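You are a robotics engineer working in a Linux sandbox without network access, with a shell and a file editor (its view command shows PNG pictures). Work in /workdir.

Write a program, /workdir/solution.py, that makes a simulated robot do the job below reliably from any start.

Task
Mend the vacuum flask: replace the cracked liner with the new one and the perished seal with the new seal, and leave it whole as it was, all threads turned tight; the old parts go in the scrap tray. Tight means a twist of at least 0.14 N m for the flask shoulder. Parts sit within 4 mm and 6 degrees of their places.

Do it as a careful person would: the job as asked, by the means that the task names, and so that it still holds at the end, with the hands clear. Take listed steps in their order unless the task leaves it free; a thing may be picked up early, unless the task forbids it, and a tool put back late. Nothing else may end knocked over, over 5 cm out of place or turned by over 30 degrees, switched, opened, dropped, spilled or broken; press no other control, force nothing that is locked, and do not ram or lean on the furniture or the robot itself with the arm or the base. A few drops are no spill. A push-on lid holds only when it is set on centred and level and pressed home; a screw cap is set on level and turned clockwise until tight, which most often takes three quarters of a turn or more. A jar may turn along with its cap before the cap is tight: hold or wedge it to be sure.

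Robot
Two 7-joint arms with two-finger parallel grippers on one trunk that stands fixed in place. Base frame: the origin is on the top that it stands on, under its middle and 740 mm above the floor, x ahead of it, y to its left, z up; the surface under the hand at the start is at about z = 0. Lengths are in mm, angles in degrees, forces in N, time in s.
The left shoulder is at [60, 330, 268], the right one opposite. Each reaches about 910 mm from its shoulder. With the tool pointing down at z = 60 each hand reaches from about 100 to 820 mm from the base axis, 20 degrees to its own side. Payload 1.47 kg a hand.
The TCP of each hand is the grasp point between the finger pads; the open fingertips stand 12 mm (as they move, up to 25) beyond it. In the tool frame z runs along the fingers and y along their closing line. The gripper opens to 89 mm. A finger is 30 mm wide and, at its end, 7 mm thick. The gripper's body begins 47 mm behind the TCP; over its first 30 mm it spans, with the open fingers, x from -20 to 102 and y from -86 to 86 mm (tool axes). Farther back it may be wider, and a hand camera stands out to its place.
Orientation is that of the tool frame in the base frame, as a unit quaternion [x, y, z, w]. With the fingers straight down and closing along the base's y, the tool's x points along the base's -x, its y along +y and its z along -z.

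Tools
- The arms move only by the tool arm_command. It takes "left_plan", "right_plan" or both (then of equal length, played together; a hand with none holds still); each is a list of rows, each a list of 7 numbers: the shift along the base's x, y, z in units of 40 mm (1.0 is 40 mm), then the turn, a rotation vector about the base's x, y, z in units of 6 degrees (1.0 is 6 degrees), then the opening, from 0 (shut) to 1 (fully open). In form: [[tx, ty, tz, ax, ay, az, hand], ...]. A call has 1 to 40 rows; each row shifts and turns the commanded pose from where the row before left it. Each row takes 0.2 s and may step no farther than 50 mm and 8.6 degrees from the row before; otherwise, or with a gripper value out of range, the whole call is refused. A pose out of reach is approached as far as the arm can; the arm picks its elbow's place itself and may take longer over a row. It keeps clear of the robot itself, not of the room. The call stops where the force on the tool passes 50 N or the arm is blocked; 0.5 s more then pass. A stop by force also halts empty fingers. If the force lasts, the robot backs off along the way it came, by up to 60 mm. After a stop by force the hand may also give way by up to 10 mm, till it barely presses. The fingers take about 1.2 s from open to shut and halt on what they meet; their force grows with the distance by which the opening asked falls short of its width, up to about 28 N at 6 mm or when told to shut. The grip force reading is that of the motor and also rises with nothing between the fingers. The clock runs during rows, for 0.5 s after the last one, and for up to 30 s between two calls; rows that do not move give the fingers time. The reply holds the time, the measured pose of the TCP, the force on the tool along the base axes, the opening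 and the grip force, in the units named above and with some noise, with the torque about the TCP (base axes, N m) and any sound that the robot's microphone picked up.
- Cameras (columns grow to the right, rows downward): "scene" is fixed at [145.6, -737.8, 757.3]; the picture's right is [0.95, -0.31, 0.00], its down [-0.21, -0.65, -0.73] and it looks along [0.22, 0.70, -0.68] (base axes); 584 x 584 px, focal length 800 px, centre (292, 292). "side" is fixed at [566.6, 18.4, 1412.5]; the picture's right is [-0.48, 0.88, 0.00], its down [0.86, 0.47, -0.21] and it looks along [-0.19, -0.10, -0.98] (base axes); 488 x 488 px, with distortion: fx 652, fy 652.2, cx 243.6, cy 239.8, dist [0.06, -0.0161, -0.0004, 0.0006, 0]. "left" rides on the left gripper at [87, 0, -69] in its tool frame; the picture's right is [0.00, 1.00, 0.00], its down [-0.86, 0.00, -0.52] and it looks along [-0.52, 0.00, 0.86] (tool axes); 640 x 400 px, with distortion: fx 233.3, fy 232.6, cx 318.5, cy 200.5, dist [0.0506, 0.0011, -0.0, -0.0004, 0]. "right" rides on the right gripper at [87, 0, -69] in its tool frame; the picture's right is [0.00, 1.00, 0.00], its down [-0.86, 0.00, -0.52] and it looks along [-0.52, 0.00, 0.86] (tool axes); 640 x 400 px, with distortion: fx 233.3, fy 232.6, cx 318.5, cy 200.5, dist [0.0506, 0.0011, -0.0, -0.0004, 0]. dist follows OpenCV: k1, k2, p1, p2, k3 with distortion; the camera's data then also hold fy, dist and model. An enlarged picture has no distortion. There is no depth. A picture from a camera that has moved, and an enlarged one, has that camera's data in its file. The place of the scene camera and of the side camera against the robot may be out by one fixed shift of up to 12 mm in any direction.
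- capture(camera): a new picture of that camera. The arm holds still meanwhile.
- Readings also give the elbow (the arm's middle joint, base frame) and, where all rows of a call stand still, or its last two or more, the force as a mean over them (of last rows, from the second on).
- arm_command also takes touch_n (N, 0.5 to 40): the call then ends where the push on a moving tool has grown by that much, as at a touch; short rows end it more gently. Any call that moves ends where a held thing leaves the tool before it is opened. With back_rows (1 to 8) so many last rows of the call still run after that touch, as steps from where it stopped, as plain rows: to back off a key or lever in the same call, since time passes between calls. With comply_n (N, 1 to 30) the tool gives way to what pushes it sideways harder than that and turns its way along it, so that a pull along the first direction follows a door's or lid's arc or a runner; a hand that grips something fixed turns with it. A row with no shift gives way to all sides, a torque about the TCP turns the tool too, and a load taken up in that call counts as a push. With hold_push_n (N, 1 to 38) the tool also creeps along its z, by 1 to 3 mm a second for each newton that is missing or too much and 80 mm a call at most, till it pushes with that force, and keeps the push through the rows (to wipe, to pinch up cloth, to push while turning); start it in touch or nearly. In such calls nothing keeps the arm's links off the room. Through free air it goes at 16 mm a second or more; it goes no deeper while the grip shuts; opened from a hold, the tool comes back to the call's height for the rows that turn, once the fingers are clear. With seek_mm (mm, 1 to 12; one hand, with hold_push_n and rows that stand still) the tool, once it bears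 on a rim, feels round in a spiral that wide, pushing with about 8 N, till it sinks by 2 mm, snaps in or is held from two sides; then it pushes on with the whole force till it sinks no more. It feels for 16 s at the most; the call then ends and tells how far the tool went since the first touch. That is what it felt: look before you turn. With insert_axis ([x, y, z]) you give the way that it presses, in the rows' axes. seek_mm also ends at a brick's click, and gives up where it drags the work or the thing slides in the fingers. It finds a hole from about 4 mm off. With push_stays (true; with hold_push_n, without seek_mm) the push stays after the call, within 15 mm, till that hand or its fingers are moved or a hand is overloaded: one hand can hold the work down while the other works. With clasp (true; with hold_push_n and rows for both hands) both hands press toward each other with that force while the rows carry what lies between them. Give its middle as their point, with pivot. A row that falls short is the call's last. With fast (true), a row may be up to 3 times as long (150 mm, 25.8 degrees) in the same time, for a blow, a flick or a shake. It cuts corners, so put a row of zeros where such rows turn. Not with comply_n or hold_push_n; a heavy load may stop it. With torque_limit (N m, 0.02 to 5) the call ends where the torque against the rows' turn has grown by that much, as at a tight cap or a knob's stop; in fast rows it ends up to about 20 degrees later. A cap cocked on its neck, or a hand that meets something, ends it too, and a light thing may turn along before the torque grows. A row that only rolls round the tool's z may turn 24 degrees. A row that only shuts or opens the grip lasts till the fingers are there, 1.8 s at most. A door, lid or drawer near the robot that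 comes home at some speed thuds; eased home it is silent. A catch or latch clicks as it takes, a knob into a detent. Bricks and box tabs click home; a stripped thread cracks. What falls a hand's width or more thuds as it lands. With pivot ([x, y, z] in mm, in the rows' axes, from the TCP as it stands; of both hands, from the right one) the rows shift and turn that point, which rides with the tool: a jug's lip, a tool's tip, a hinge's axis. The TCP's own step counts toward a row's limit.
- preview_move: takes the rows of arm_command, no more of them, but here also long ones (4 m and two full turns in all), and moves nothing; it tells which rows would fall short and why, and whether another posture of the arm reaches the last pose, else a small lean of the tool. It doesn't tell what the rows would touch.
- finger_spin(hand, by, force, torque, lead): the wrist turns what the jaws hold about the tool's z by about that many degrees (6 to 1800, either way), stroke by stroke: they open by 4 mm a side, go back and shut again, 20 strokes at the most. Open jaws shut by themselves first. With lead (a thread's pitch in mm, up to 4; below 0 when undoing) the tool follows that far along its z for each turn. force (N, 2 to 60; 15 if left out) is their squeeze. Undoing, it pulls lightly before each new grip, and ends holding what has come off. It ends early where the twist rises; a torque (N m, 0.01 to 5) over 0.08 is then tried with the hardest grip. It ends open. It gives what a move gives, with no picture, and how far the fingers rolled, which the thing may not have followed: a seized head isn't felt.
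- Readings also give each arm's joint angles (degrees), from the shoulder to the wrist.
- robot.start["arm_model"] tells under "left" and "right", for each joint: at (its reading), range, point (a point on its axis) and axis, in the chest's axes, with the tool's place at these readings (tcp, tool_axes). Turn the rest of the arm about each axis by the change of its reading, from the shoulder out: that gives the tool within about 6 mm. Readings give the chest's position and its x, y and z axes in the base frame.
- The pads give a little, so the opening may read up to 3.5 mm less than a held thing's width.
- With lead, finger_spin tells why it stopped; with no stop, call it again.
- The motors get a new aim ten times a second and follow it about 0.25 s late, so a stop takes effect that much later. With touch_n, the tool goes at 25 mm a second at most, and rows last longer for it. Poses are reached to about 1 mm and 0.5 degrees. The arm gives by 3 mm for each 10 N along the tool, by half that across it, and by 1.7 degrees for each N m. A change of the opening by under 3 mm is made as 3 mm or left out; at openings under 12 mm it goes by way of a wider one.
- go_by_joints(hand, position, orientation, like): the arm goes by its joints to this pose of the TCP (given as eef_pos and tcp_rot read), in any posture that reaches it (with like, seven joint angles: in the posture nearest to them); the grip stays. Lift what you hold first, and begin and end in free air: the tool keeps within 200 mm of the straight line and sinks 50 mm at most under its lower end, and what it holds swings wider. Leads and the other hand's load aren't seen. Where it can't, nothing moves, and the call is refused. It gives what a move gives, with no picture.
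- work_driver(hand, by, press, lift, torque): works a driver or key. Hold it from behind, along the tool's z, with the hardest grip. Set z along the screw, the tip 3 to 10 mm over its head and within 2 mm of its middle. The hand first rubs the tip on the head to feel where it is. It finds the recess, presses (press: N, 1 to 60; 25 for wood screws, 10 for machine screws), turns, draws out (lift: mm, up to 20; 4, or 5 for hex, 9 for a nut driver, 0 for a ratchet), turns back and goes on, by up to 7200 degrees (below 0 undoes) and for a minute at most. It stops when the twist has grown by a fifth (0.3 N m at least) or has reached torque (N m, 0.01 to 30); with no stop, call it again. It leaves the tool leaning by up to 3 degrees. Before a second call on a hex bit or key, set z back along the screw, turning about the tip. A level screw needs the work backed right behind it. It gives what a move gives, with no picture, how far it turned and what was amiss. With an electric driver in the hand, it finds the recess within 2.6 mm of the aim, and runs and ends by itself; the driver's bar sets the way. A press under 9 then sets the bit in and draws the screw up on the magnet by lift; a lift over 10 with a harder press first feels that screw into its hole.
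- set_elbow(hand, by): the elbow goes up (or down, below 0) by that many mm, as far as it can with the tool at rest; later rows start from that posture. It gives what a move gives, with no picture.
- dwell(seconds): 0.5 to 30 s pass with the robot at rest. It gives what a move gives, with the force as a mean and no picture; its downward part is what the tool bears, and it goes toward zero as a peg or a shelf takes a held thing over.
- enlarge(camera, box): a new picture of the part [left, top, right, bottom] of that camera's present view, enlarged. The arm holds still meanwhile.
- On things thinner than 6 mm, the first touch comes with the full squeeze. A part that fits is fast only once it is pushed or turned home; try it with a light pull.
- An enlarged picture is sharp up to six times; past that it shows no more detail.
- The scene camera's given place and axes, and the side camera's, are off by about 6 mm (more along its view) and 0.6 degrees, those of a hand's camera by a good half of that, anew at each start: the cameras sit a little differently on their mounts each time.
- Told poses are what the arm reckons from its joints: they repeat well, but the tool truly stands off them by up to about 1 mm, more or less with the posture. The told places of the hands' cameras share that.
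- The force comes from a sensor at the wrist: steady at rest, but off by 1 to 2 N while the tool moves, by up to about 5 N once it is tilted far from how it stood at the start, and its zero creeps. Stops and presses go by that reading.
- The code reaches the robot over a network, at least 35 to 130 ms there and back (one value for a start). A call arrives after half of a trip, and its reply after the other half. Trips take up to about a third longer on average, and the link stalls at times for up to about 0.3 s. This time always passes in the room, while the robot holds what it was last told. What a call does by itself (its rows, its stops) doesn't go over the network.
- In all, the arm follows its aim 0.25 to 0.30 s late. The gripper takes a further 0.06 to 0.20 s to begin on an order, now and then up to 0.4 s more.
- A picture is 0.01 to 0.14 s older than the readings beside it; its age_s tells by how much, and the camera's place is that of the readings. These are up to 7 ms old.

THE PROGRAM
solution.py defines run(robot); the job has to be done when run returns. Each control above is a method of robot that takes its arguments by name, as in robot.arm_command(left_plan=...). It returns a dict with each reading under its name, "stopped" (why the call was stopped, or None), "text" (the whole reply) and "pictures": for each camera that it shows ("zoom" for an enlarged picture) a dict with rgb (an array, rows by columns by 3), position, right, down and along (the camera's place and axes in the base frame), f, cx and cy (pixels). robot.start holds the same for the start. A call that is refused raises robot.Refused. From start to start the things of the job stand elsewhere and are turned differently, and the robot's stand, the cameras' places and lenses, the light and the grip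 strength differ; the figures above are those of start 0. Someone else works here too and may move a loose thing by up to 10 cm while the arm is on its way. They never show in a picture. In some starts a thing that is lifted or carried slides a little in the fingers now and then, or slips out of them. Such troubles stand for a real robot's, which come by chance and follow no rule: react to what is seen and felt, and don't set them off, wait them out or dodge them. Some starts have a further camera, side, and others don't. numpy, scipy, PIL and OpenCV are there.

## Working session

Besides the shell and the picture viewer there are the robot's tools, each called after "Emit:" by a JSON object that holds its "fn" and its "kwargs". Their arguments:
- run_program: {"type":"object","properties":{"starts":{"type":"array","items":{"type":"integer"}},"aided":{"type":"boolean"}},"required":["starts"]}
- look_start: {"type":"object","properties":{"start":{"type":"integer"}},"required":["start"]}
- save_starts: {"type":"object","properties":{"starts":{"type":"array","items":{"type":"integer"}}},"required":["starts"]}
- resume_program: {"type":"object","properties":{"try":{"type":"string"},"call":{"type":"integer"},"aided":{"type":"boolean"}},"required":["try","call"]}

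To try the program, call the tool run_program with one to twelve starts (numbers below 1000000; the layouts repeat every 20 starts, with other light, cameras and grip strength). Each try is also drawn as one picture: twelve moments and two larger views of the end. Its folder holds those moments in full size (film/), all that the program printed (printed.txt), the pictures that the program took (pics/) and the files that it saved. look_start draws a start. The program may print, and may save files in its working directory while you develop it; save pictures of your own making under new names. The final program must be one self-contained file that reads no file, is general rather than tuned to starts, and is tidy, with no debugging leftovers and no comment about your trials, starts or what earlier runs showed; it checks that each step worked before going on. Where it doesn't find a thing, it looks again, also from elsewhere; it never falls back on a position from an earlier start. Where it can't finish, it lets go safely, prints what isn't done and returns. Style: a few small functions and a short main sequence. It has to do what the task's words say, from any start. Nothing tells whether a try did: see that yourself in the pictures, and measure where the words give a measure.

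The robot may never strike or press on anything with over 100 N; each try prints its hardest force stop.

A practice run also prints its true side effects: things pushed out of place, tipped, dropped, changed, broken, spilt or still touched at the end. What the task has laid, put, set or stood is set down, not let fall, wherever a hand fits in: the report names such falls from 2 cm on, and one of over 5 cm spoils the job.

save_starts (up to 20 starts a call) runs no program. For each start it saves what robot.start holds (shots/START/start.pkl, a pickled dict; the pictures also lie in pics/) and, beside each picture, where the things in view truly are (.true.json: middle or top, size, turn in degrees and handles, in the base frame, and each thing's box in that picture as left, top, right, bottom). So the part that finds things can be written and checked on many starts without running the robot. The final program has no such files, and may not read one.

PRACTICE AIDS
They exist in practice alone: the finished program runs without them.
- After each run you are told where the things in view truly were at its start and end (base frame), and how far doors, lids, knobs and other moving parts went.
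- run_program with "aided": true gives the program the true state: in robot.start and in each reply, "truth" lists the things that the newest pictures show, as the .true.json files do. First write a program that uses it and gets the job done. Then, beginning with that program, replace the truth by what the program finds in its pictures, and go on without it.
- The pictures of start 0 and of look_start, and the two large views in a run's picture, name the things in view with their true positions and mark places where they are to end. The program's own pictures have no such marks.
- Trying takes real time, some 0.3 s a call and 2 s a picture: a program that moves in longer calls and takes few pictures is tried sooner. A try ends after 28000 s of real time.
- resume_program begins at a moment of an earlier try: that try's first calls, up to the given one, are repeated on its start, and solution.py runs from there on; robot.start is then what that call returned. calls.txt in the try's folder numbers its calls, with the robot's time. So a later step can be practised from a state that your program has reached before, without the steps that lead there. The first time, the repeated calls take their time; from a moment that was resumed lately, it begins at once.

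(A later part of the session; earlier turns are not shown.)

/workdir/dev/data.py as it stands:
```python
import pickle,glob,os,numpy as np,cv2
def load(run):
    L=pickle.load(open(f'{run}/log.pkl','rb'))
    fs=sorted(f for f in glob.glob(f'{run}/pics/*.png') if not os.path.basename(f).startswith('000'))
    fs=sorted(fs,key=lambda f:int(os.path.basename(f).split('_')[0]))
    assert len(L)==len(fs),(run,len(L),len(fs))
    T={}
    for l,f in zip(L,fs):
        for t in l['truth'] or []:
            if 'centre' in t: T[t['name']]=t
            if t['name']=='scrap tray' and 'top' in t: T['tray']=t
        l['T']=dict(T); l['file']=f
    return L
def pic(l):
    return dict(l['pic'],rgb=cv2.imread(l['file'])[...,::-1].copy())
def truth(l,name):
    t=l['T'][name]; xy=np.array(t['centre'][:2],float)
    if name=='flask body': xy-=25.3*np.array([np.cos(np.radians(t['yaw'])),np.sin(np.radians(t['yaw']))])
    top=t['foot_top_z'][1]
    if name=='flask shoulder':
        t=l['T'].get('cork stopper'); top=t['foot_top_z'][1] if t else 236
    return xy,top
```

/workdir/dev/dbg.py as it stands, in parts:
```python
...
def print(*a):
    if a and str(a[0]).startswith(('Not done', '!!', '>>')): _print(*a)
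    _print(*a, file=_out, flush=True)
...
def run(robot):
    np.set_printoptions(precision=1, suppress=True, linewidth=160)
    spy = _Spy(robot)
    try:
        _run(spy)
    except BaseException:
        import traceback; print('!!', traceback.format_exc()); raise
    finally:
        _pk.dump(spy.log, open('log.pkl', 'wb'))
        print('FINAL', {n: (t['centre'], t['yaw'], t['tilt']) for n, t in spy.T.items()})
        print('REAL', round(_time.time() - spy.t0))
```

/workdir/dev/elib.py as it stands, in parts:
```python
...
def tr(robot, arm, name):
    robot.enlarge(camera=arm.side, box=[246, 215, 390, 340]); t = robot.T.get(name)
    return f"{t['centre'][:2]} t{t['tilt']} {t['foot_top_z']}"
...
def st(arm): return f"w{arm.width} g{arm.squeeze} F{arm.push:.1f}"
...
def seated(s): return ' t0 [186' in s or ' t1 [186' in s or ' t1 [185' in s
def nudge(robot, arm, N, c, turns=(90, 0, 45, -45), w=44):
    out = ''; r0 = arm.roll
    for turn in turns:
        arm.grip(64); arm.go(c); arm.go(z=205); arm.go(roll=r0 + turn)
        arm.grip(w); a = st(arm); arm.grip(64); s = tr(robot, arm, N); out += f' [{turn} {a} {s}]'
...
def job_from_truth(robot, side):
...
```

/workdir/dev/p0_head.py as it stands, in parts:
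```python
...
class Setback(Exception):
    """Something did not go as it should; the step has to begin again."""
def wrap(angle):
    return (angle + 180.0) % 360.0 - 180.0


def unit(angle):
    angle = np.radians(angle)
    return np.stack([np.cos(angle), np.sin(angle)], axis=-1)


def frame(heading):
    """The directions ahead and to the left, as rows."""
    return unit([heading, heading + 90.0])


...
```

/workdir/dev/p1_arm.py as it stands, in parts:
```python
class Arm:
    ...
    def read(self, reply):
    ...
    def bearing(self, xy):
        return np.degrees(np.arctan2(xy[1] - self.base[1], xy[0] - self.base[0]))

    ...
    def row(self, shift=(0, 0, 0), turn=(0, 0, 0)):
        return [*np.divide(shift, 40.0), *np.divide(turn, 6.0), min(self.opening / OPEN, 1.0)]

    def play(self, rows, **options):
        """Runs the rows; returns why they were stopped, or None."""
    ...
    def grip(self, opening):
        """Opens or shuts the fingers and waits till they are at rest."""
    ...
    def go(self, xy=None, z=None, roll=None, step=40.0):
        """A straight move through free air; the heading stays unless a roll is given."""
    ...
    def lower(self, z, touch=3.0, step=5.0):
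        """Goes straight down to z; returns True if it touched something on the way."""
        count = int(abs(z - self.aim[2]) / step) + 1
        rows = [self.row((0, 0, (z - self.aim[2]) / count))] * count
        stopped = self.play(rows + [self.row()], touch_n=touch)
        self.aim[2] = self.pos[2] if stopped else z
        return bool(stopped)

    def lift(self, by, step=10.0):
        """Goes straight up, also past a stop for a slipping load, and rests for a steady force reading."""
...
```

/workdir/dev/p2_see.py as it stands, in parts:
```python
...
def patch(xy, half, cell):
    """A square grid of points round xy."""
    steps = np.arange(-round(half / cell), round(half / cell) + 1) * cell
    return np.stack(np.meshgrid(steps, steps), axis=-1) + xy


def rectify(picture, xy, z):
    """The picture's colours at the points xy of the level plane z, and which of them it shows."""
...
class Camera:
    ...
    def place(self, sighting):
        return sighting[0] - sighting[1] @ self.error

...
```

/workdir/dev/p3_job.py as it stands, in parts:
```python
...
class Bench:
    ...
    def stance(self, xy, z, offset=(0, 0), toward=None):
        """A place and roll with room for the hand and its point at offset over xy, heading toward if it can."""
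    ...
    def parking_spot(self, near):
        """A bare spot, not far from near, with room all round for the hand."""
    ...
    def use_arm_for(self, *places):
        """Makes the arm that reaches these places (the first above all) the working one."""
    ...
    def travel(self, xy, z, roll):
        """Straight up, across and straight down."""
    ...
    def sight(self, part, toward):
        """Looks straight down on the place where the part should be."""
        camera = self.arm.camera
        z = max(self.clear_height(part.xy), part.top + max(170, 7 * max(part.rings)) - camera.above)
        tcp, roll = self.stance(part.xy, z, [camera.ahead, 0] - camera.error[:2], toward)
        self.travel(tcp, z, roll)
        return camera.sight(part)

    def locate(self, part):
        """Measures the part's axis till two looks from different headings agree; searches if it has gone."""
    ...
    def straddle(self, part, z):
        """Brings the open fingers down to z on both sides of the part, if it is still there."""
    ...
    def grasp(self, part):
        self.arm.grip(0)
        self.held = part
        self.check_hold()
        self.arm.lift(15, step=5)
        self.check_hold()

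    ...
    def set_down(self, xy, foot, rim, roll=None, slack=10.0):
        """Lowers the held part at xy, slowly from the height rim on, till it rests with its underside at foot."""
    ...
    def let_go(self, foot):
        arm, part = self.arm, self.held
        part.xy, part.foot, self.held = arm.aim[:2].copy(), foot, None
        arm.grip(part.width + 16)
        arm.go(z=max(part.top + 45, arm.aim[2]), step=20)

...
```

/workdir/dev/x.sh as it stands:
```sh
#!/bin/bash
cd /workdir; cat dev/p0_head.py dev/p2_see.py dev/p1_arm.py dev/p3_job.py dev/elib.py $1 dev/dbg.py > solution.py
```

```bash
cd /workdir
cat >> dev/elib.py <<'E'
def pull2(robot, job, seal, liner):
    arm = job.arm; N = seal.name; out = ''
    for pinch in (42.0, 41.6, 42.3, 41.2, 41.9):
        sg = job.sight(seal, arm.heading); xy = arm.camera.place(sg); d = xy - liner.xy; ang = np.degrees(np.arctan2(d[1], d[0]))
        roll = min((wrap(ang + t - arm.bearing(liner.xy)) for t in (0, 180)), key=abs)
        arm.opening = 66; job.travel(xy, 235, roll); arm.lower(189); f0 = arm.push
        for o in (pinch, pinch, pinch, 38):
            if o != arm.opening: arm.grip(o)
            arm.lift(8.4, step=3)
            if arm.push < f0 - 1.3: arm.lower(185); out += 'L'; break
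        else:
            if arm.width < 39.5 and arm.squeeze < 5:
                job.grasp(seal); return out
            out += 'S'
        arm.grip(64); arm.go(z=245)
    raise Setback('no ' + out)
E
cat > dev/e8.py <<'E'


OFFS = [(0, 0), (0, -1.2), (0, -2.5), (0, 1), (1, -1.2), (-1, -1.2), (1.5, 0), (-1.5, -2), (2, -1)]
def run(robot):
    job = job_from_truth(robot, 'right'); arm = job.arm; seal, liner = job.new_seal, job.new_liner; N = seal.name
    rng = np.random.default_rng(1)
    job.use_arm_for(seal.xy, liner.xy)
    for off in OFFS:
        try: job.straddle(seal, 25)
        except Setback as e: print('>>', e); job.straddle(seal, 25)
        a0 = (seal.xy - arm.pos[:2]) @ unit(arm.heading)
        job.grasp(seal); robot.enlarge(camera=arm.side, box=[246, 190, 390, 315])
        job.locate(liner)
        roll = job.stance(liner.xy, 220)[1]; F = frame(arm.bearing(liner.xy) + roll)
        job.set_down(liner.xy - a0 * F[0] + off @ F, liner.top, liner.top, roll)
        arm.grip(40); got = F @ (arm.pos[:2] - liner.xy) + [a0, 0]; S = [tr(robot, arm, N)]
        hit = arm.lower(arm.aim[2] - 22, touch=5, step=3); S.append(tr(robot, arm, N) + f' {st(arm)}' + ' HIT' * hit)
        arm.grip(45); S.append(tr(robot, arm, N))
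        arm.play([arm.row((*(k * F[1]), 0)) for k in (1, 1, 0, -1, -1, -1, -1, 0, 1, 1)])
        S.append(tr(robot, arm, N))
        arm.grip(60); s = tr(robot, arm, N)
        job.let_go(186); rec = ''
        for k in range(2):
            if seated(s): break
            sg = job.sight(seal, arm.heading)
            if sg is None: rec += ' unseen'; break
            d = arm.camera.place(sg) - liner.xy; ang = np.degrees(np.arctan2(d[1], d[0])); rec += f' [shift {np.linalg.norm(d):.1f} ang {ang:.0f}'
            roll = min((wrap(ang + t - arm.bearing(liner.xy)) for t in (90, -90)), key=abs)
            arm.opening = 66; job.travel(liner.xy - 1.5 * unit(ang), 235, roll); arm.lower(200); arm.grip(44); rec += ' ' + st(arm); arm.grip(60)
            s = tr(robot, arm, N); rec += f' {s}]'; arm.go(z=240)
        print('>>', np.round(liner.xy, 1), robot.T['new liner']['centre'][:2], got, '=>', ' > '.join(x.split('] ', 1)[1].replace('.0', '') for x in S), rec)
        try:
            print('>>    pull', pull2(robot, job, seal, liner))
        except Setback as e:
            print('>> PULL FAILED', e, tr(robot, arm, N)); break
        job.set_down(job.parking_spot(liner.xy + rng.uniform(-200, 200, 2)), 0, 0); job.let_go(0)
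E
dev/x.sh dev/e8.py
```

```text
(no output)
```

Emit:
{"fn": "resume_program", "kwargs": {"try": "033_start7", "call": 164, "aided": true}}

```text
start 7: the program crashed; ended at 459 s after 71 calls; force stops 0; side effects: new seal is still touched; flask leaflet is still touched; picture: runs/046_start7/film.png
truly, at the start (base frame, mm): flask body middle [258.0, -64.0, 68.0], turned -69.0 degrees; new liner middle [497.0, -381.0, 96.0], turned -103.0 degrees; new seal middle [424.0, -229.0, 6.0], turned 75.0 degrees; flask cover middle [249.0, -40.0, 207.0], turned -69.0 degrees; flask shoulder middle [249.0, -40.0, 166.0], turned -69.0 degrees; scrap tray top [383.0, 150.0, 4.0], turned 90.0 degrees; scrap tray middle [383.0, 150.0, 18.0], turned -90.0 degrees; flask leaflet middle [634.0, -16.0, 133.0], turned -83.0 degrees
truly, at the end (base frame, mm): flask body middle [268.0, -53.0, 68.0], turned -40.0 degrees; new liner middle [249.0, -35.0, 103.0], turned -35.0 degrees; new seal middle [577.0, -111.0, 26.0], turned 6.0 degrees; pouring ring middle [340.0, -341.0, 88.0], turned -164.0 degrees; cork stopper middle [339.0, -341.0, 84.0], turned -164.0 degrees; flask cover middle [431.0, -93.0, 36.0], turned -178.0 degrees; flask shoulder middle [340.0, -341.0, 43.0], turned -164.0 degrees; cracked liner middle [341.0, 164.0, 97.0], turned -43.0 degrees; perished seal middle [430.0, 159.0, 10.0], turned 39.0 degrees; scrap tray top [383.0, 150.0, 4.0], turned 90.0 degrees; flask leaflet middle [685.0, -1.0, 133.0], turned -85.0 degrees; liner carton middle [496.0, -381.0, 25.0], turned -103.0 degrees; scrap tray middle [383.0, 150.0, 18.0], turned -90.0 degrees
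>> the new seal has been moved
>> [249.  -36.5] [250.0, -37.0] [-0.3  0.4] => t4 [192, 207] > t16 [183, 209] w47.6 g0 F0 HIT > t14 [184, 207] > t0 [186, 198] 
>>    pull 
!! Traceback (most recent call last):
  File "solution.py", line 1022, in run
    _run(spy)
    ~~~~^^^^^
  File "solution.py", line 929, in run
    job.set_down(job.parking_spot(liner.xy + rng.uniform(-200, 200, 2)), 0, 0); job.let_go(0)
    ~~~~~~~~~~~~^^^^^^^^^^^^^^^^^^^^^^^^^^^^^^^^^^^^^^^^^^^^^^^^^^^^^^^^^^^^^^
  File "solution.py", line 550, in set_down
    self.travel(xy, rim + part.hang + 15, self.stance(xy, z)[1] if roll is None else roll)
    ~~~~~~~~~~~^^^^^^^^^^^^^^^^^^^^^^^^^^^^^^^^^^^^^^^^^^^^^^^^^^^^^^^^^^^^^^^^^^^^^^^^^^^
  File "solution.py", line 443, in travel
    arm.go(z=z, step=30)
    ~~~~~~^^^^^^^^^^^^^^
  File "solution.py", line 294, in go
    raise Setback(f"the {self.side} hand was held up on its way ({stopped})")
<run_path>.Setback: the right hand was held up on its way (None)

Traceback (most recent call last):
  File "solution.py", line 1022, in run
    _run(spy)
    ~~~~^^^^^
  File "solution.py", line 929, in run
    job.set_down(job.parking_spot(liner.xy + rng.uniform(-200, 200, 2)), 0, 0); job.let_go(0)
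    ~~~~~~~~~~~~^^^^^^^^^^^^^^^^^^^^^^^^^^^^^^^^^^^^^^^^^^^^^^^^^^^^^^^^^^^^^^
  File "solution.py", line 550, in set_down
    self.travel(xy, rim + part.hang + 15, self.stance(xy, z)[1] if roll is None else roll)
    ~~~~~~~~~~~^^^^^^^^^^^^^^^^^^^^^^^^^^^^^^^^^^^^^^^^^^^^^^^^^^^^^^^^^^^^^^^^^^^^^^^^^^^
  File "solution.py", line 443, in travel
    arm.go(z=z, step=30)
    ~~~~~~^^^^^^^^^^^^^^
  File "solution.py", line 294, in go
    raise Setback(f"the {self.side} hand was held up on its way ({stopped})")
<run_path>.Setback: the right hand was held up on its way (None)
```

```bash
cd /workdir && python3 - <<'E'
s=open('dev/e8.py').read()
s=s.replace("job.parking_spot(liner.xy + rng.uniform(-200, 200, 2))","np.array([420., -225.]) + rng.uniform(-15, 15, 2)")
s=s.replace("hit = arm.lower(arm.aim[2] - 22, touch=5, step=3);","hit = arm.lower(199, touch=5, step=3) and arm.lower(199, touch=5, step=3);")
open('dev/e8.py','w').write(s)
s=open('dev/dbg.py').read()
s=s.replace("import traceback; print('!!', traceback.format_exc()); raise","import traceback; print('!!', traceback.format_exc()[-500:])")
open('dev/dbg.py','w').write(s)
E
dev/x.sh dev/e8.py; grep -n -B3 -A3 "w=47.6" runs/046_start7/log.txt | cut -c1-220 | sed 's/ j=\[[^]]*\]//'
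```

```text
78-  39  409.0 r 3  p=[248.6, -36.5, 220.5] h=60 F=[0.1, 0.27, -0.13] M=[-0.03, 0.05, -0.01] w=40.5 g=1.0
79-  40 r enlarge :
80-      T new seal [249.0, -36.0, 199.0] yaw 129.0 tilt 4 [192.0, 207.0]
81:  41  410.8 r 9 {'touch_n': 5} p=[248.8, -36.1, 213.7] h=60 F=[0.4, 0.7, 0.0] M=[-0.08, 0.06, -0.02] w=47.6 g=0.0 STOP stopped in row 5 (right hand): the force on the tool changed by as
82-  42 r enlarge :
83-      T new seal [248.0, -36.0, 196.0] yaw 132.0 tilt 16 [183.0, 209.0]
84-  43  412.7 r 3  p=[248.6, -36.4, 213.9] h=60 F=[-0.13, 0.38, 0.13] M=[-0.03, 0.0, 0.0] w=44.9 g=0.0
```

Emit:
{"fn": "resume_program", "kwargs": {"try": "033_start7", "call": 164, "aided": true}}

```text
start 7: the program ran to its end; ended at 845 s after 306 calls; force stops 0; side effects: new seal is still touched; picture: runs/047_start7/film.png
truly, at the start (base frame, mm): flask body middle [258.0, -64.0, 68.0], turned -69.0 degrees; new liner middle [497.0, -381.0, 96.0], turned -103.0 degrees; new seal middle [424.0, -229.0, 6.0], turned 75.0 degrees; flask cover middle [249.0, -40.0, 207.0], turned -69.0 degrees; flask shoulder middle [249.0, -40.0, 166.0], turned -69.0 degrees; scrap tray top [383.0, 150.0, 4.0], turned 90.0 degrees; scrap tray middle [383.0, 150.0, 18.0], turned -90.0 degrees; flask leaflet middle [634.0, -16.0, 133.0], turned -83.0 degrees
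truly, at the end (base frame, mm): flask body middle [268.0, -54.0, 68.0], turned -40.0 degrees; new liner middle [248.0, -38.0, 103.0], turned -37.0 degrees; new seal middle [243.0, -35.0, 199.0], turned -51.0 degrees; pouring ring middle [340.0, -341.0, 88.0], turned -164.0 degrees; cork stopper middle [339.0, -341.0, 84.0], turned -164.0 degrees; flask cover middle [431.0, -93.0, 36.0], turned -178.0 degrees; flask shoulder middle [340.0, -341.0, 43.0], turned -164.0 degrees; cracked liner middle [341.0, 164.0, 97.0], turned -43.0 degrees; perished seal middle [430.0, 159.0, 10.0], turned 39.0 degrees; scrap tray top [383.0, 150.0, 4.0], turned 90.0 degrees; scrap tray middle [383.0, 150.0, 18.0], turned -90.0 degrees; flask leaflet middle [634.0, -16.0, 133.0], turned -83.0 degrees
>> the new seal has been moved
>> [248.8 -36.5] [250.0, -37.0] [0.4 0.3] => t5 [191, 208] > t17 [182, 211] w44.4 g14.5 F0.2 HIT > t14 [184, 207] > t11 [185, 205]  [shift 0.5 ang 105 w44.4 g0.2 F0.0 [250.0, -37.0] t0 [186.0, 198.0]]
>>    pull 
>> [249.  -36.5] [250.0, -38.0] [ 0.2 -2.1] => t6 [190, 207] > t10 [188, 208] w41.7 g4.6 F0 HIT > t17 [184, 209] > t15 [184, 207]  [shift 1.7 ang -21 w44.4 g0.4 F0.2 [250.0, -38.0] t0 [186.0, 198.0]]
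>>    pull L
>> [246.5 -37. ] [248.0, -38.0] [-0.6 -2.4] => t4 [191, 207] > t14 [183, 209] w44 g11 F0.5 HIT > t12 [183, 207] > t0 [186, 198] 
>>    pull 
>> [246.6 -36.9] [248.0, -38.0] [-0.1  1. ] => t10 [187, 207] > t13 [185, 207] w43.2 g10.1 F0.5 HIT > t14 [184, 207] > t15 [184, 207]  [shift 1.8 ang 141 w44.0 g0.4 F-0.1 [246.0, -36.0] t15 [184.0, 207.0]] [shift 2.2 ang 135 w44.9 g1.6 F-0.2 [247.0, -37.0] t13 [184.0, 207.0]]
>> PULL FAILED the new seal is not in the hand [243.0, -35.0] t28 [181.0, 217.0]
```

```bash
cd /workdir && cat > dev/t10.py <<'E'
import sys,glob; sys.path.insert(0,'dev')
from data import *
exec(open('dev/p0_head.py').read()+open('dev/p2_see.py').read())
tiles=[]
for run in ['runs/047_start7','runs/033_start11','runs/033_start7','runs/032_start0','runs/032_start5','runs/032_start13']:
    L=load(run); k=0
    for l in L:
        if l['kind']=='enlarge' and 'new liner' in l['tag'] and 'new liner' in l['T']:
            xy,top=truth(l,'new liner'); p=pic(l)
            g=patch(xy,44,0.22); rgb,sh=rectify(p,g,top)
            im=np.ascontiguousarray(np.clip(rgb,0,255).astype(np.uint8)[::-1]); c=im.shape[0]//2
            cv2.drawMarker(im,(c,c),(0,255,255),cv2.MARKER_CROSS,12)
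            cv2.putText(im,run[5:]+' '+str(l['n']),(3,14),0,.5,(255,255,0)); tiles.append(im); k+=1
            if k==2: break
n=4; tiles+= [tiles[0]*0]*(-len(tiles)%n)
cv2.imwrite('/tmp/m.png',np.vstack([np.hstack(tiles[i:i+n]) for i in range(0,len(tiles),n)])[...,::-1])
E
python3 dev/t10.py
```

```text
(no output)
```

View /tmp/m.png

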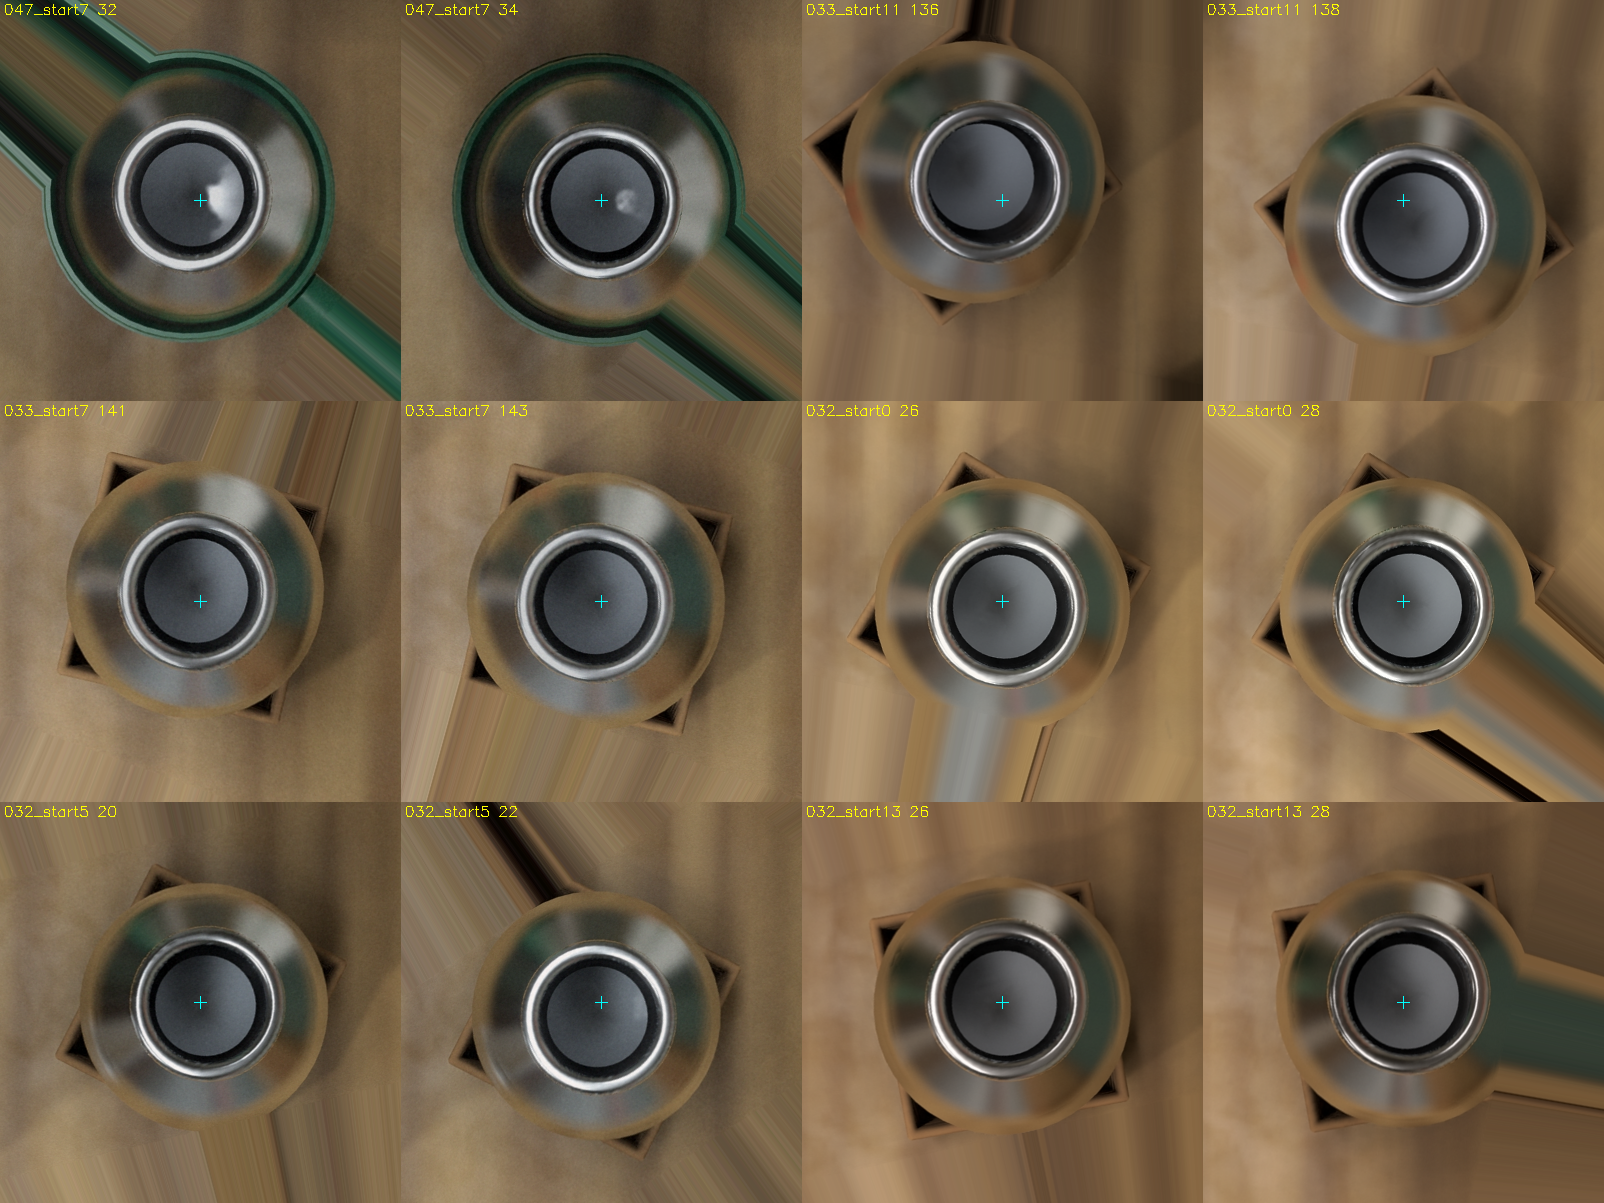

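```bash
cd /workdir; ls; ls dev; cat dev/b.sh dev/x.sh; cat dev/p0_head.py dev/p2_see.py
```

```text
dev
pics
runs
shots
solution.py
start0
v
b.sh
data.py
dbg.py
e1.py
e2.py
e3.py
e4.py
e5.py
e6.py
e7.py
e8.py
e9.py
elib.py
k.sh
kin.py
lay.py
lib0.py
mont.py
p0_head.py
p1_arm.py
p2_see.py
p3_job.py
p3_old.py
show.sh
t1.py
t10.py
t2.py
t3.py
t4.py
t5.py
t6.py
t7.py
t8.py
t9.py
x.sh
#!/bin/bash
cd /workdir; cat dev/p0_head.py dev/p2_see.py dev/p1_arm.py dev/p3_job.py dev/dbg.py > solution.py
#!/bin/bash
cd /workdir; cat dev/p0_head.py dev/p2_see.py dev/p1_arm.py dev/p3_job.py dev/elib.py $1 dev/dbg.py > solution.py
"""Mend the vacuum flask: new liner, new seal, old parts into the scrap tray.

Every part is round and stands upright. Wide pictures from a hand's camera find it, and two looks
straight down on it measure its axis. Lengths are in mm, angles in degrees, forces in N, twists in N m.
"""
from dataclasses import dataclass, replace

import cv2
import numpy as np
from scipy import ndimage
from scipy.optimize import brute
from scipy.signal import fftconvolve
from scipy.spatial.transform import Rotation

OPEN = 88.8             # the gripper's full opening
TIP = 24.5              # how far nearly shut fingers reach beyond the TCP
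MAX_ROLL = 130.0        # how far the hand may turn from facing away from its shoulder
CLEAR_Z = 300.0         # empty fingers pass over everything on the table at this height
HOME_Z = 430.0          # the arms change their posture and take wide pictures at this height
HAND_OUTLINE = np.array([(102, 20), (102, -20), (70, 0), (0, 86), (0, -86), (25, 60), (25, -60),
                         (-25, 60), (-25, -60), (-55, 0)])
TRAY = (115.0, 75.0)    # half its length and half its width
LIP = 195.0             # height of the lip of a liner that stands in the flask
PITCH = 3.0             # of the shoulder's thread
TIGHT = 0.24            # the twist to which the shoulder is screwed
TRIES = 6               # for each step
CELL = 5.0
GRID = np.stack(np.meshgrid(np.arange(-100, 800, CELL), np.arange(-750, 650, CELL)), axis=-1)


class Setback(Exception):
    """Something did not go as it should; the step has to begin again."""


def wrap(angle):
    return (angle + 180.0) % 360.0 - 180.0


def unit(angle):
    angle = np.radians(angle)
    return np.stack([np.cos(angle), np.sin(angle)], axis=-1)


def frame(heading):
    """The directions ahead and to the left, as rows."""
    return unit([heading, heading + 90.0])


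def distance(a, b):
    return np.linalg.norm(np.subtract(a, b), axis=-1)


def fingers_down(heading):
    """Tool orientation with the fingers down and the camera sticking out toward heading."""
    return Rotation.from_euler("xz", [180.0, heading], degrees=True)


@dataclass(eq=False)
class Part:
    """A round, upright part: its shape, its look from above, how it is gripped and where it stands now."""
    name: str
    height: float
    radius: float
    rings: tuple            # radii of the round edges of its top
    tint: tuple             # a colour, and the radii between which it shows
    foot: float             # height of its underside
    width: float = 0.0      # where the fingers take it
    squeezed: float = 0.0   # that width in a shut grip
    hang: float = 0.0       # of its underside below the TCP
    touch: float = 2.5      # the push by which it is felt to rest
    xy: np.ndarray = None

    @property
    def top(self):
        return self.foot + self.height


def patch(xy, half, cell):
    """A square grid of points round xy."""
    steps = np.arange(-round(half / cell), round(half / cell) + 1) * cell
    return np.stack(np.meshgrid(steps, steps), axis=-1) + xy


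def rectify(picture, xy, z):
    """The picture's colours at the points xy of the level plane z, and which of them it shows."""
    ray = np.dstack([xy, np.full(xy.shape[:2], z)]) - picture["position"]
    depth = np.maximum(ray @ picture["along"], 1.0)
    u, v = ray @ picture["right"] / depth, ray @ picture["down"] / depth
    k1, k2 = picture.get("dist", (0.0, 0.0))[:2]
    square = np.minimum(u * u + v * v, 9.0)
    gain = 1 + k1 * square + k2 * square**2
    cols = (picture["cx"] + picture["f"] * u * gain).astype(np.float32)
    rows = (picture["cy"] + picture.get("fy", picture["f"]) * v * gain).astype(np.float32)
    rgb = picture["rgb"].astype(np.float32)
    shown = (cols > 1) & (cols < rgb.shape[1] - 2) & (rows > 1) & (rows < rgb.shape[0] - 2)
    return cv2.remap(rgb, cols, rows, cv2.INTER_LINEAR, borderMode=cv2.BORDER_REPLICATE), shown


def tinted(rgb, colour):
    """Where the picture has this colour, whatever the light."""
    r, g, b = np.moveaxis(rgb, -1, 0)
    redder, bluer = (r - g) / (r + g + 10), (b - g) / (b + g + 10)
    return {"green": (redder < -0.08) & (bluer < 0.05), "red": redder > 0.2, "blue": bluer > 0.12,
            "brown": (redder > 0.06) & (bluer > -0.13), "wood": (redder > 0.03) & (bluer < -0.11),
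            "grey": (abs(redder) < 0.07) & (abs(bluer) < 0.08)}[colour]


def edges(rgb, shown):
    """Edge directions as complex numbers of twice the angle, of size 1 where an edge is clear."""
    smooth = cv2.GaussianBlur(np.log(rgb + 20), (0, 0), 0.8)
    slope = np.gradient(smooth, axis=1) + 1j * np.gradient(smooth, axis=0)
    return shown * (slope**2).sum(axis=-1) / ((abs(slope)**2).sum(axis=-1) + 0.004)


def likeness(picture, part, grid):
    """From 0 to 1: how much the picture looks as if the part stood at each point of the grid."""
    cell = grid[0, 1, 0] - grid[0, 0, 0]
    rgb, shown = rectify(picture, grid, part.top)
    offset = patch(0, max(*part.rings, part.tint[2]) + 2 * cell, cell) @ [1, 1j]
    rings = sum(np.exp(-((abs(offset) - radius) / cell) ** 2) for radius in part.rings)
    roundness = fftconvolve(edges(rgb, shown), rings * np.exp(-2j * np.angle(offset)) / rings.sum(), "same")
    colour, inner, outer = part.tint
    band = (abs(offset) >= inner) & (abs(offset) <= outer)
    coloured = fftconvolve(tinted(rgb, colour) * shown, band / band.sum(), "same")
    return np.maximum(roundness.real, 0) * np.clip(2 * coloured, 0, 1)


def peak(score, grid):
    best = np.unravel_index(np.argmax(score), score.shape)
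    return grid[best], score[best]


def axis_of(picture, part, guess):
    """The point near the guess round which the rings of the part's top come out sharpest."""
    radii = np.arange(min(part.rings) - 2.5, max(part.rings) + 2.5, 0.15)
    spokes = radii[:, None] * unit(np.arange(0, 360, 4.0))[:, None]
    spokes = spokes[rectify(picture, guess + 1.08 * spokes, part.top)[1].all(axis=1)]

    def blur(shift):
        r, g, b = np.log(rectify(picture, guess + shift + spokes, part.top)[0] + 20).mean(axis=0).T
        slopes = ndimage.gaussian_filter1d([3 * (r - g), 3 * (b - g), g], 1.5, order=1, mode="nearest")
        return -np.sum(slopes**2)
    return guess + brute(blur, [(-2, 2)] * 2, Ns=9)


def find_tray(pictures):
    """Middle and direction of the dark grey rectangle that stands out most from the table."""
    votes, views = np.zeros((2, *GRID.shape[:2]))
    for picture in pictures:
        rgb, shown = rectify(picture, GRID, 20.0)
        light = rgb.sum(axis=-1) / np.median(rgb.sum(axis=-1)[shown & tinted(rgb, "wood")])
        votes += shown & tinted(rgb, "grey") & (light > 0.15) & (light < 0.9)
        views += shown
    found = []
    for angle in range(0, 180, 5):
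        outside = np.max(abs(patch(0, 170, CELL) @ frame(angle).T) - TRAY, axis=-1)
        inside, round_it = outside < 0, (outside >= 0) & (outside < 25)
        shape = inside / inside.sum() - round_it / round_it.sum()
        found.append((*peak(fftconvolve(votes / np.maximum(views, 1), shape, "same"), GRID), angle))
    xy, score, angle = max(found, key=lambda tray: tray[1])
    if score < 0.5:
        raise Setback("the scrap tray was not found")
    return xy, angle


def bare_table(pictures):
    """The cells of GRID in which any of the pictures shows the table's wood."""
    plans = [rectify(picture, GRID, 0.0) for picture in pictures]
    return np.any([shown & tinted(rgb, "wood") for rgb, shown in plans], axis=0)


class Camera:
    """A hand's camera. It learns how far it is off its told place from seeing one point at two headings."""

    def __init__(self, robot, side, pos, rot):
        self.robot, self.side = robot, side
        told = robot.start["pictures"][side]
        self.ahead, _, self.above = rot.inv().apply(told["position"] - pos) * [1, -1, -1]
        plumb = rot.apply([0, 0, 1])
        row = told["cy"] + told["f"] * (plumb @ told["down"]) / (plumb @ told["along"])
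        self.plumb_box = [int(told["cx"] - 96), max(int(row - 60), 0), int(told["cx"] + 96), int(row + 60)]
        self.error = np.zeros(4)    # ahead and left at 200 mm under the camera, and their growth per 100 mm
        self.terms, self.gaps = np.diag([0.03, 0.03, 0.4, 0.4]), np.zeros(4)

    @staticmethod
    def sway(picture, z):
        """The matrix that turns the camera's error into the shift of what it sees at height z."""
        turn = frame(np.degrees(np.arctan2(-picture["along"][1], -picture["along"][0]))).T
        return np.hstack([turn, turn * (picture["position"][2] - z - 200) / 100])

    def wide(self):
        picture = self.robot.capture(camera=self.side)["pictures"][self.side]
        shift = self.sway(picture, picture["position"][2] - 200) @ self.error
        return {**picture, "position": picture["position"] - np.r_[shift, 0]}

    def sight(self, part):
        """The part's axis as seen straight under the camera, with that look's sway; None if it isn't there."""
        picture = self.robot.enlarge(camera=self.side, box=self.plumb_box)["pictures"]["zoom"]
        grid = patch(part.xy, max(part.rings) + 25, 0.6)
        xy, score = peak(likeness(picture, part, grid), grid)
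        return (axis_of(picture, part, xy), self.sway(picture, part.top)) if score > 0.25 else None

    def place(self, sighting):
        return sighting[0] - sighting[1] @ self.error

    def learn(self, first, second):
        """Takes in two sightings of one thing, unless it has moved between them."""
        untaught = len(self.gaps) == 4
        if distance(self.place(first), self.place(second)) < (25 if untaught else 4):
            self.terms = np.vstack([self.terms, first[1] - second[1]])
            self.gaps = np.r_[self.gaps, first[0] - second[0]]
            self.error = np.linalg.lstsq(self.terms, self.gaps, rcond=None)[0]
```

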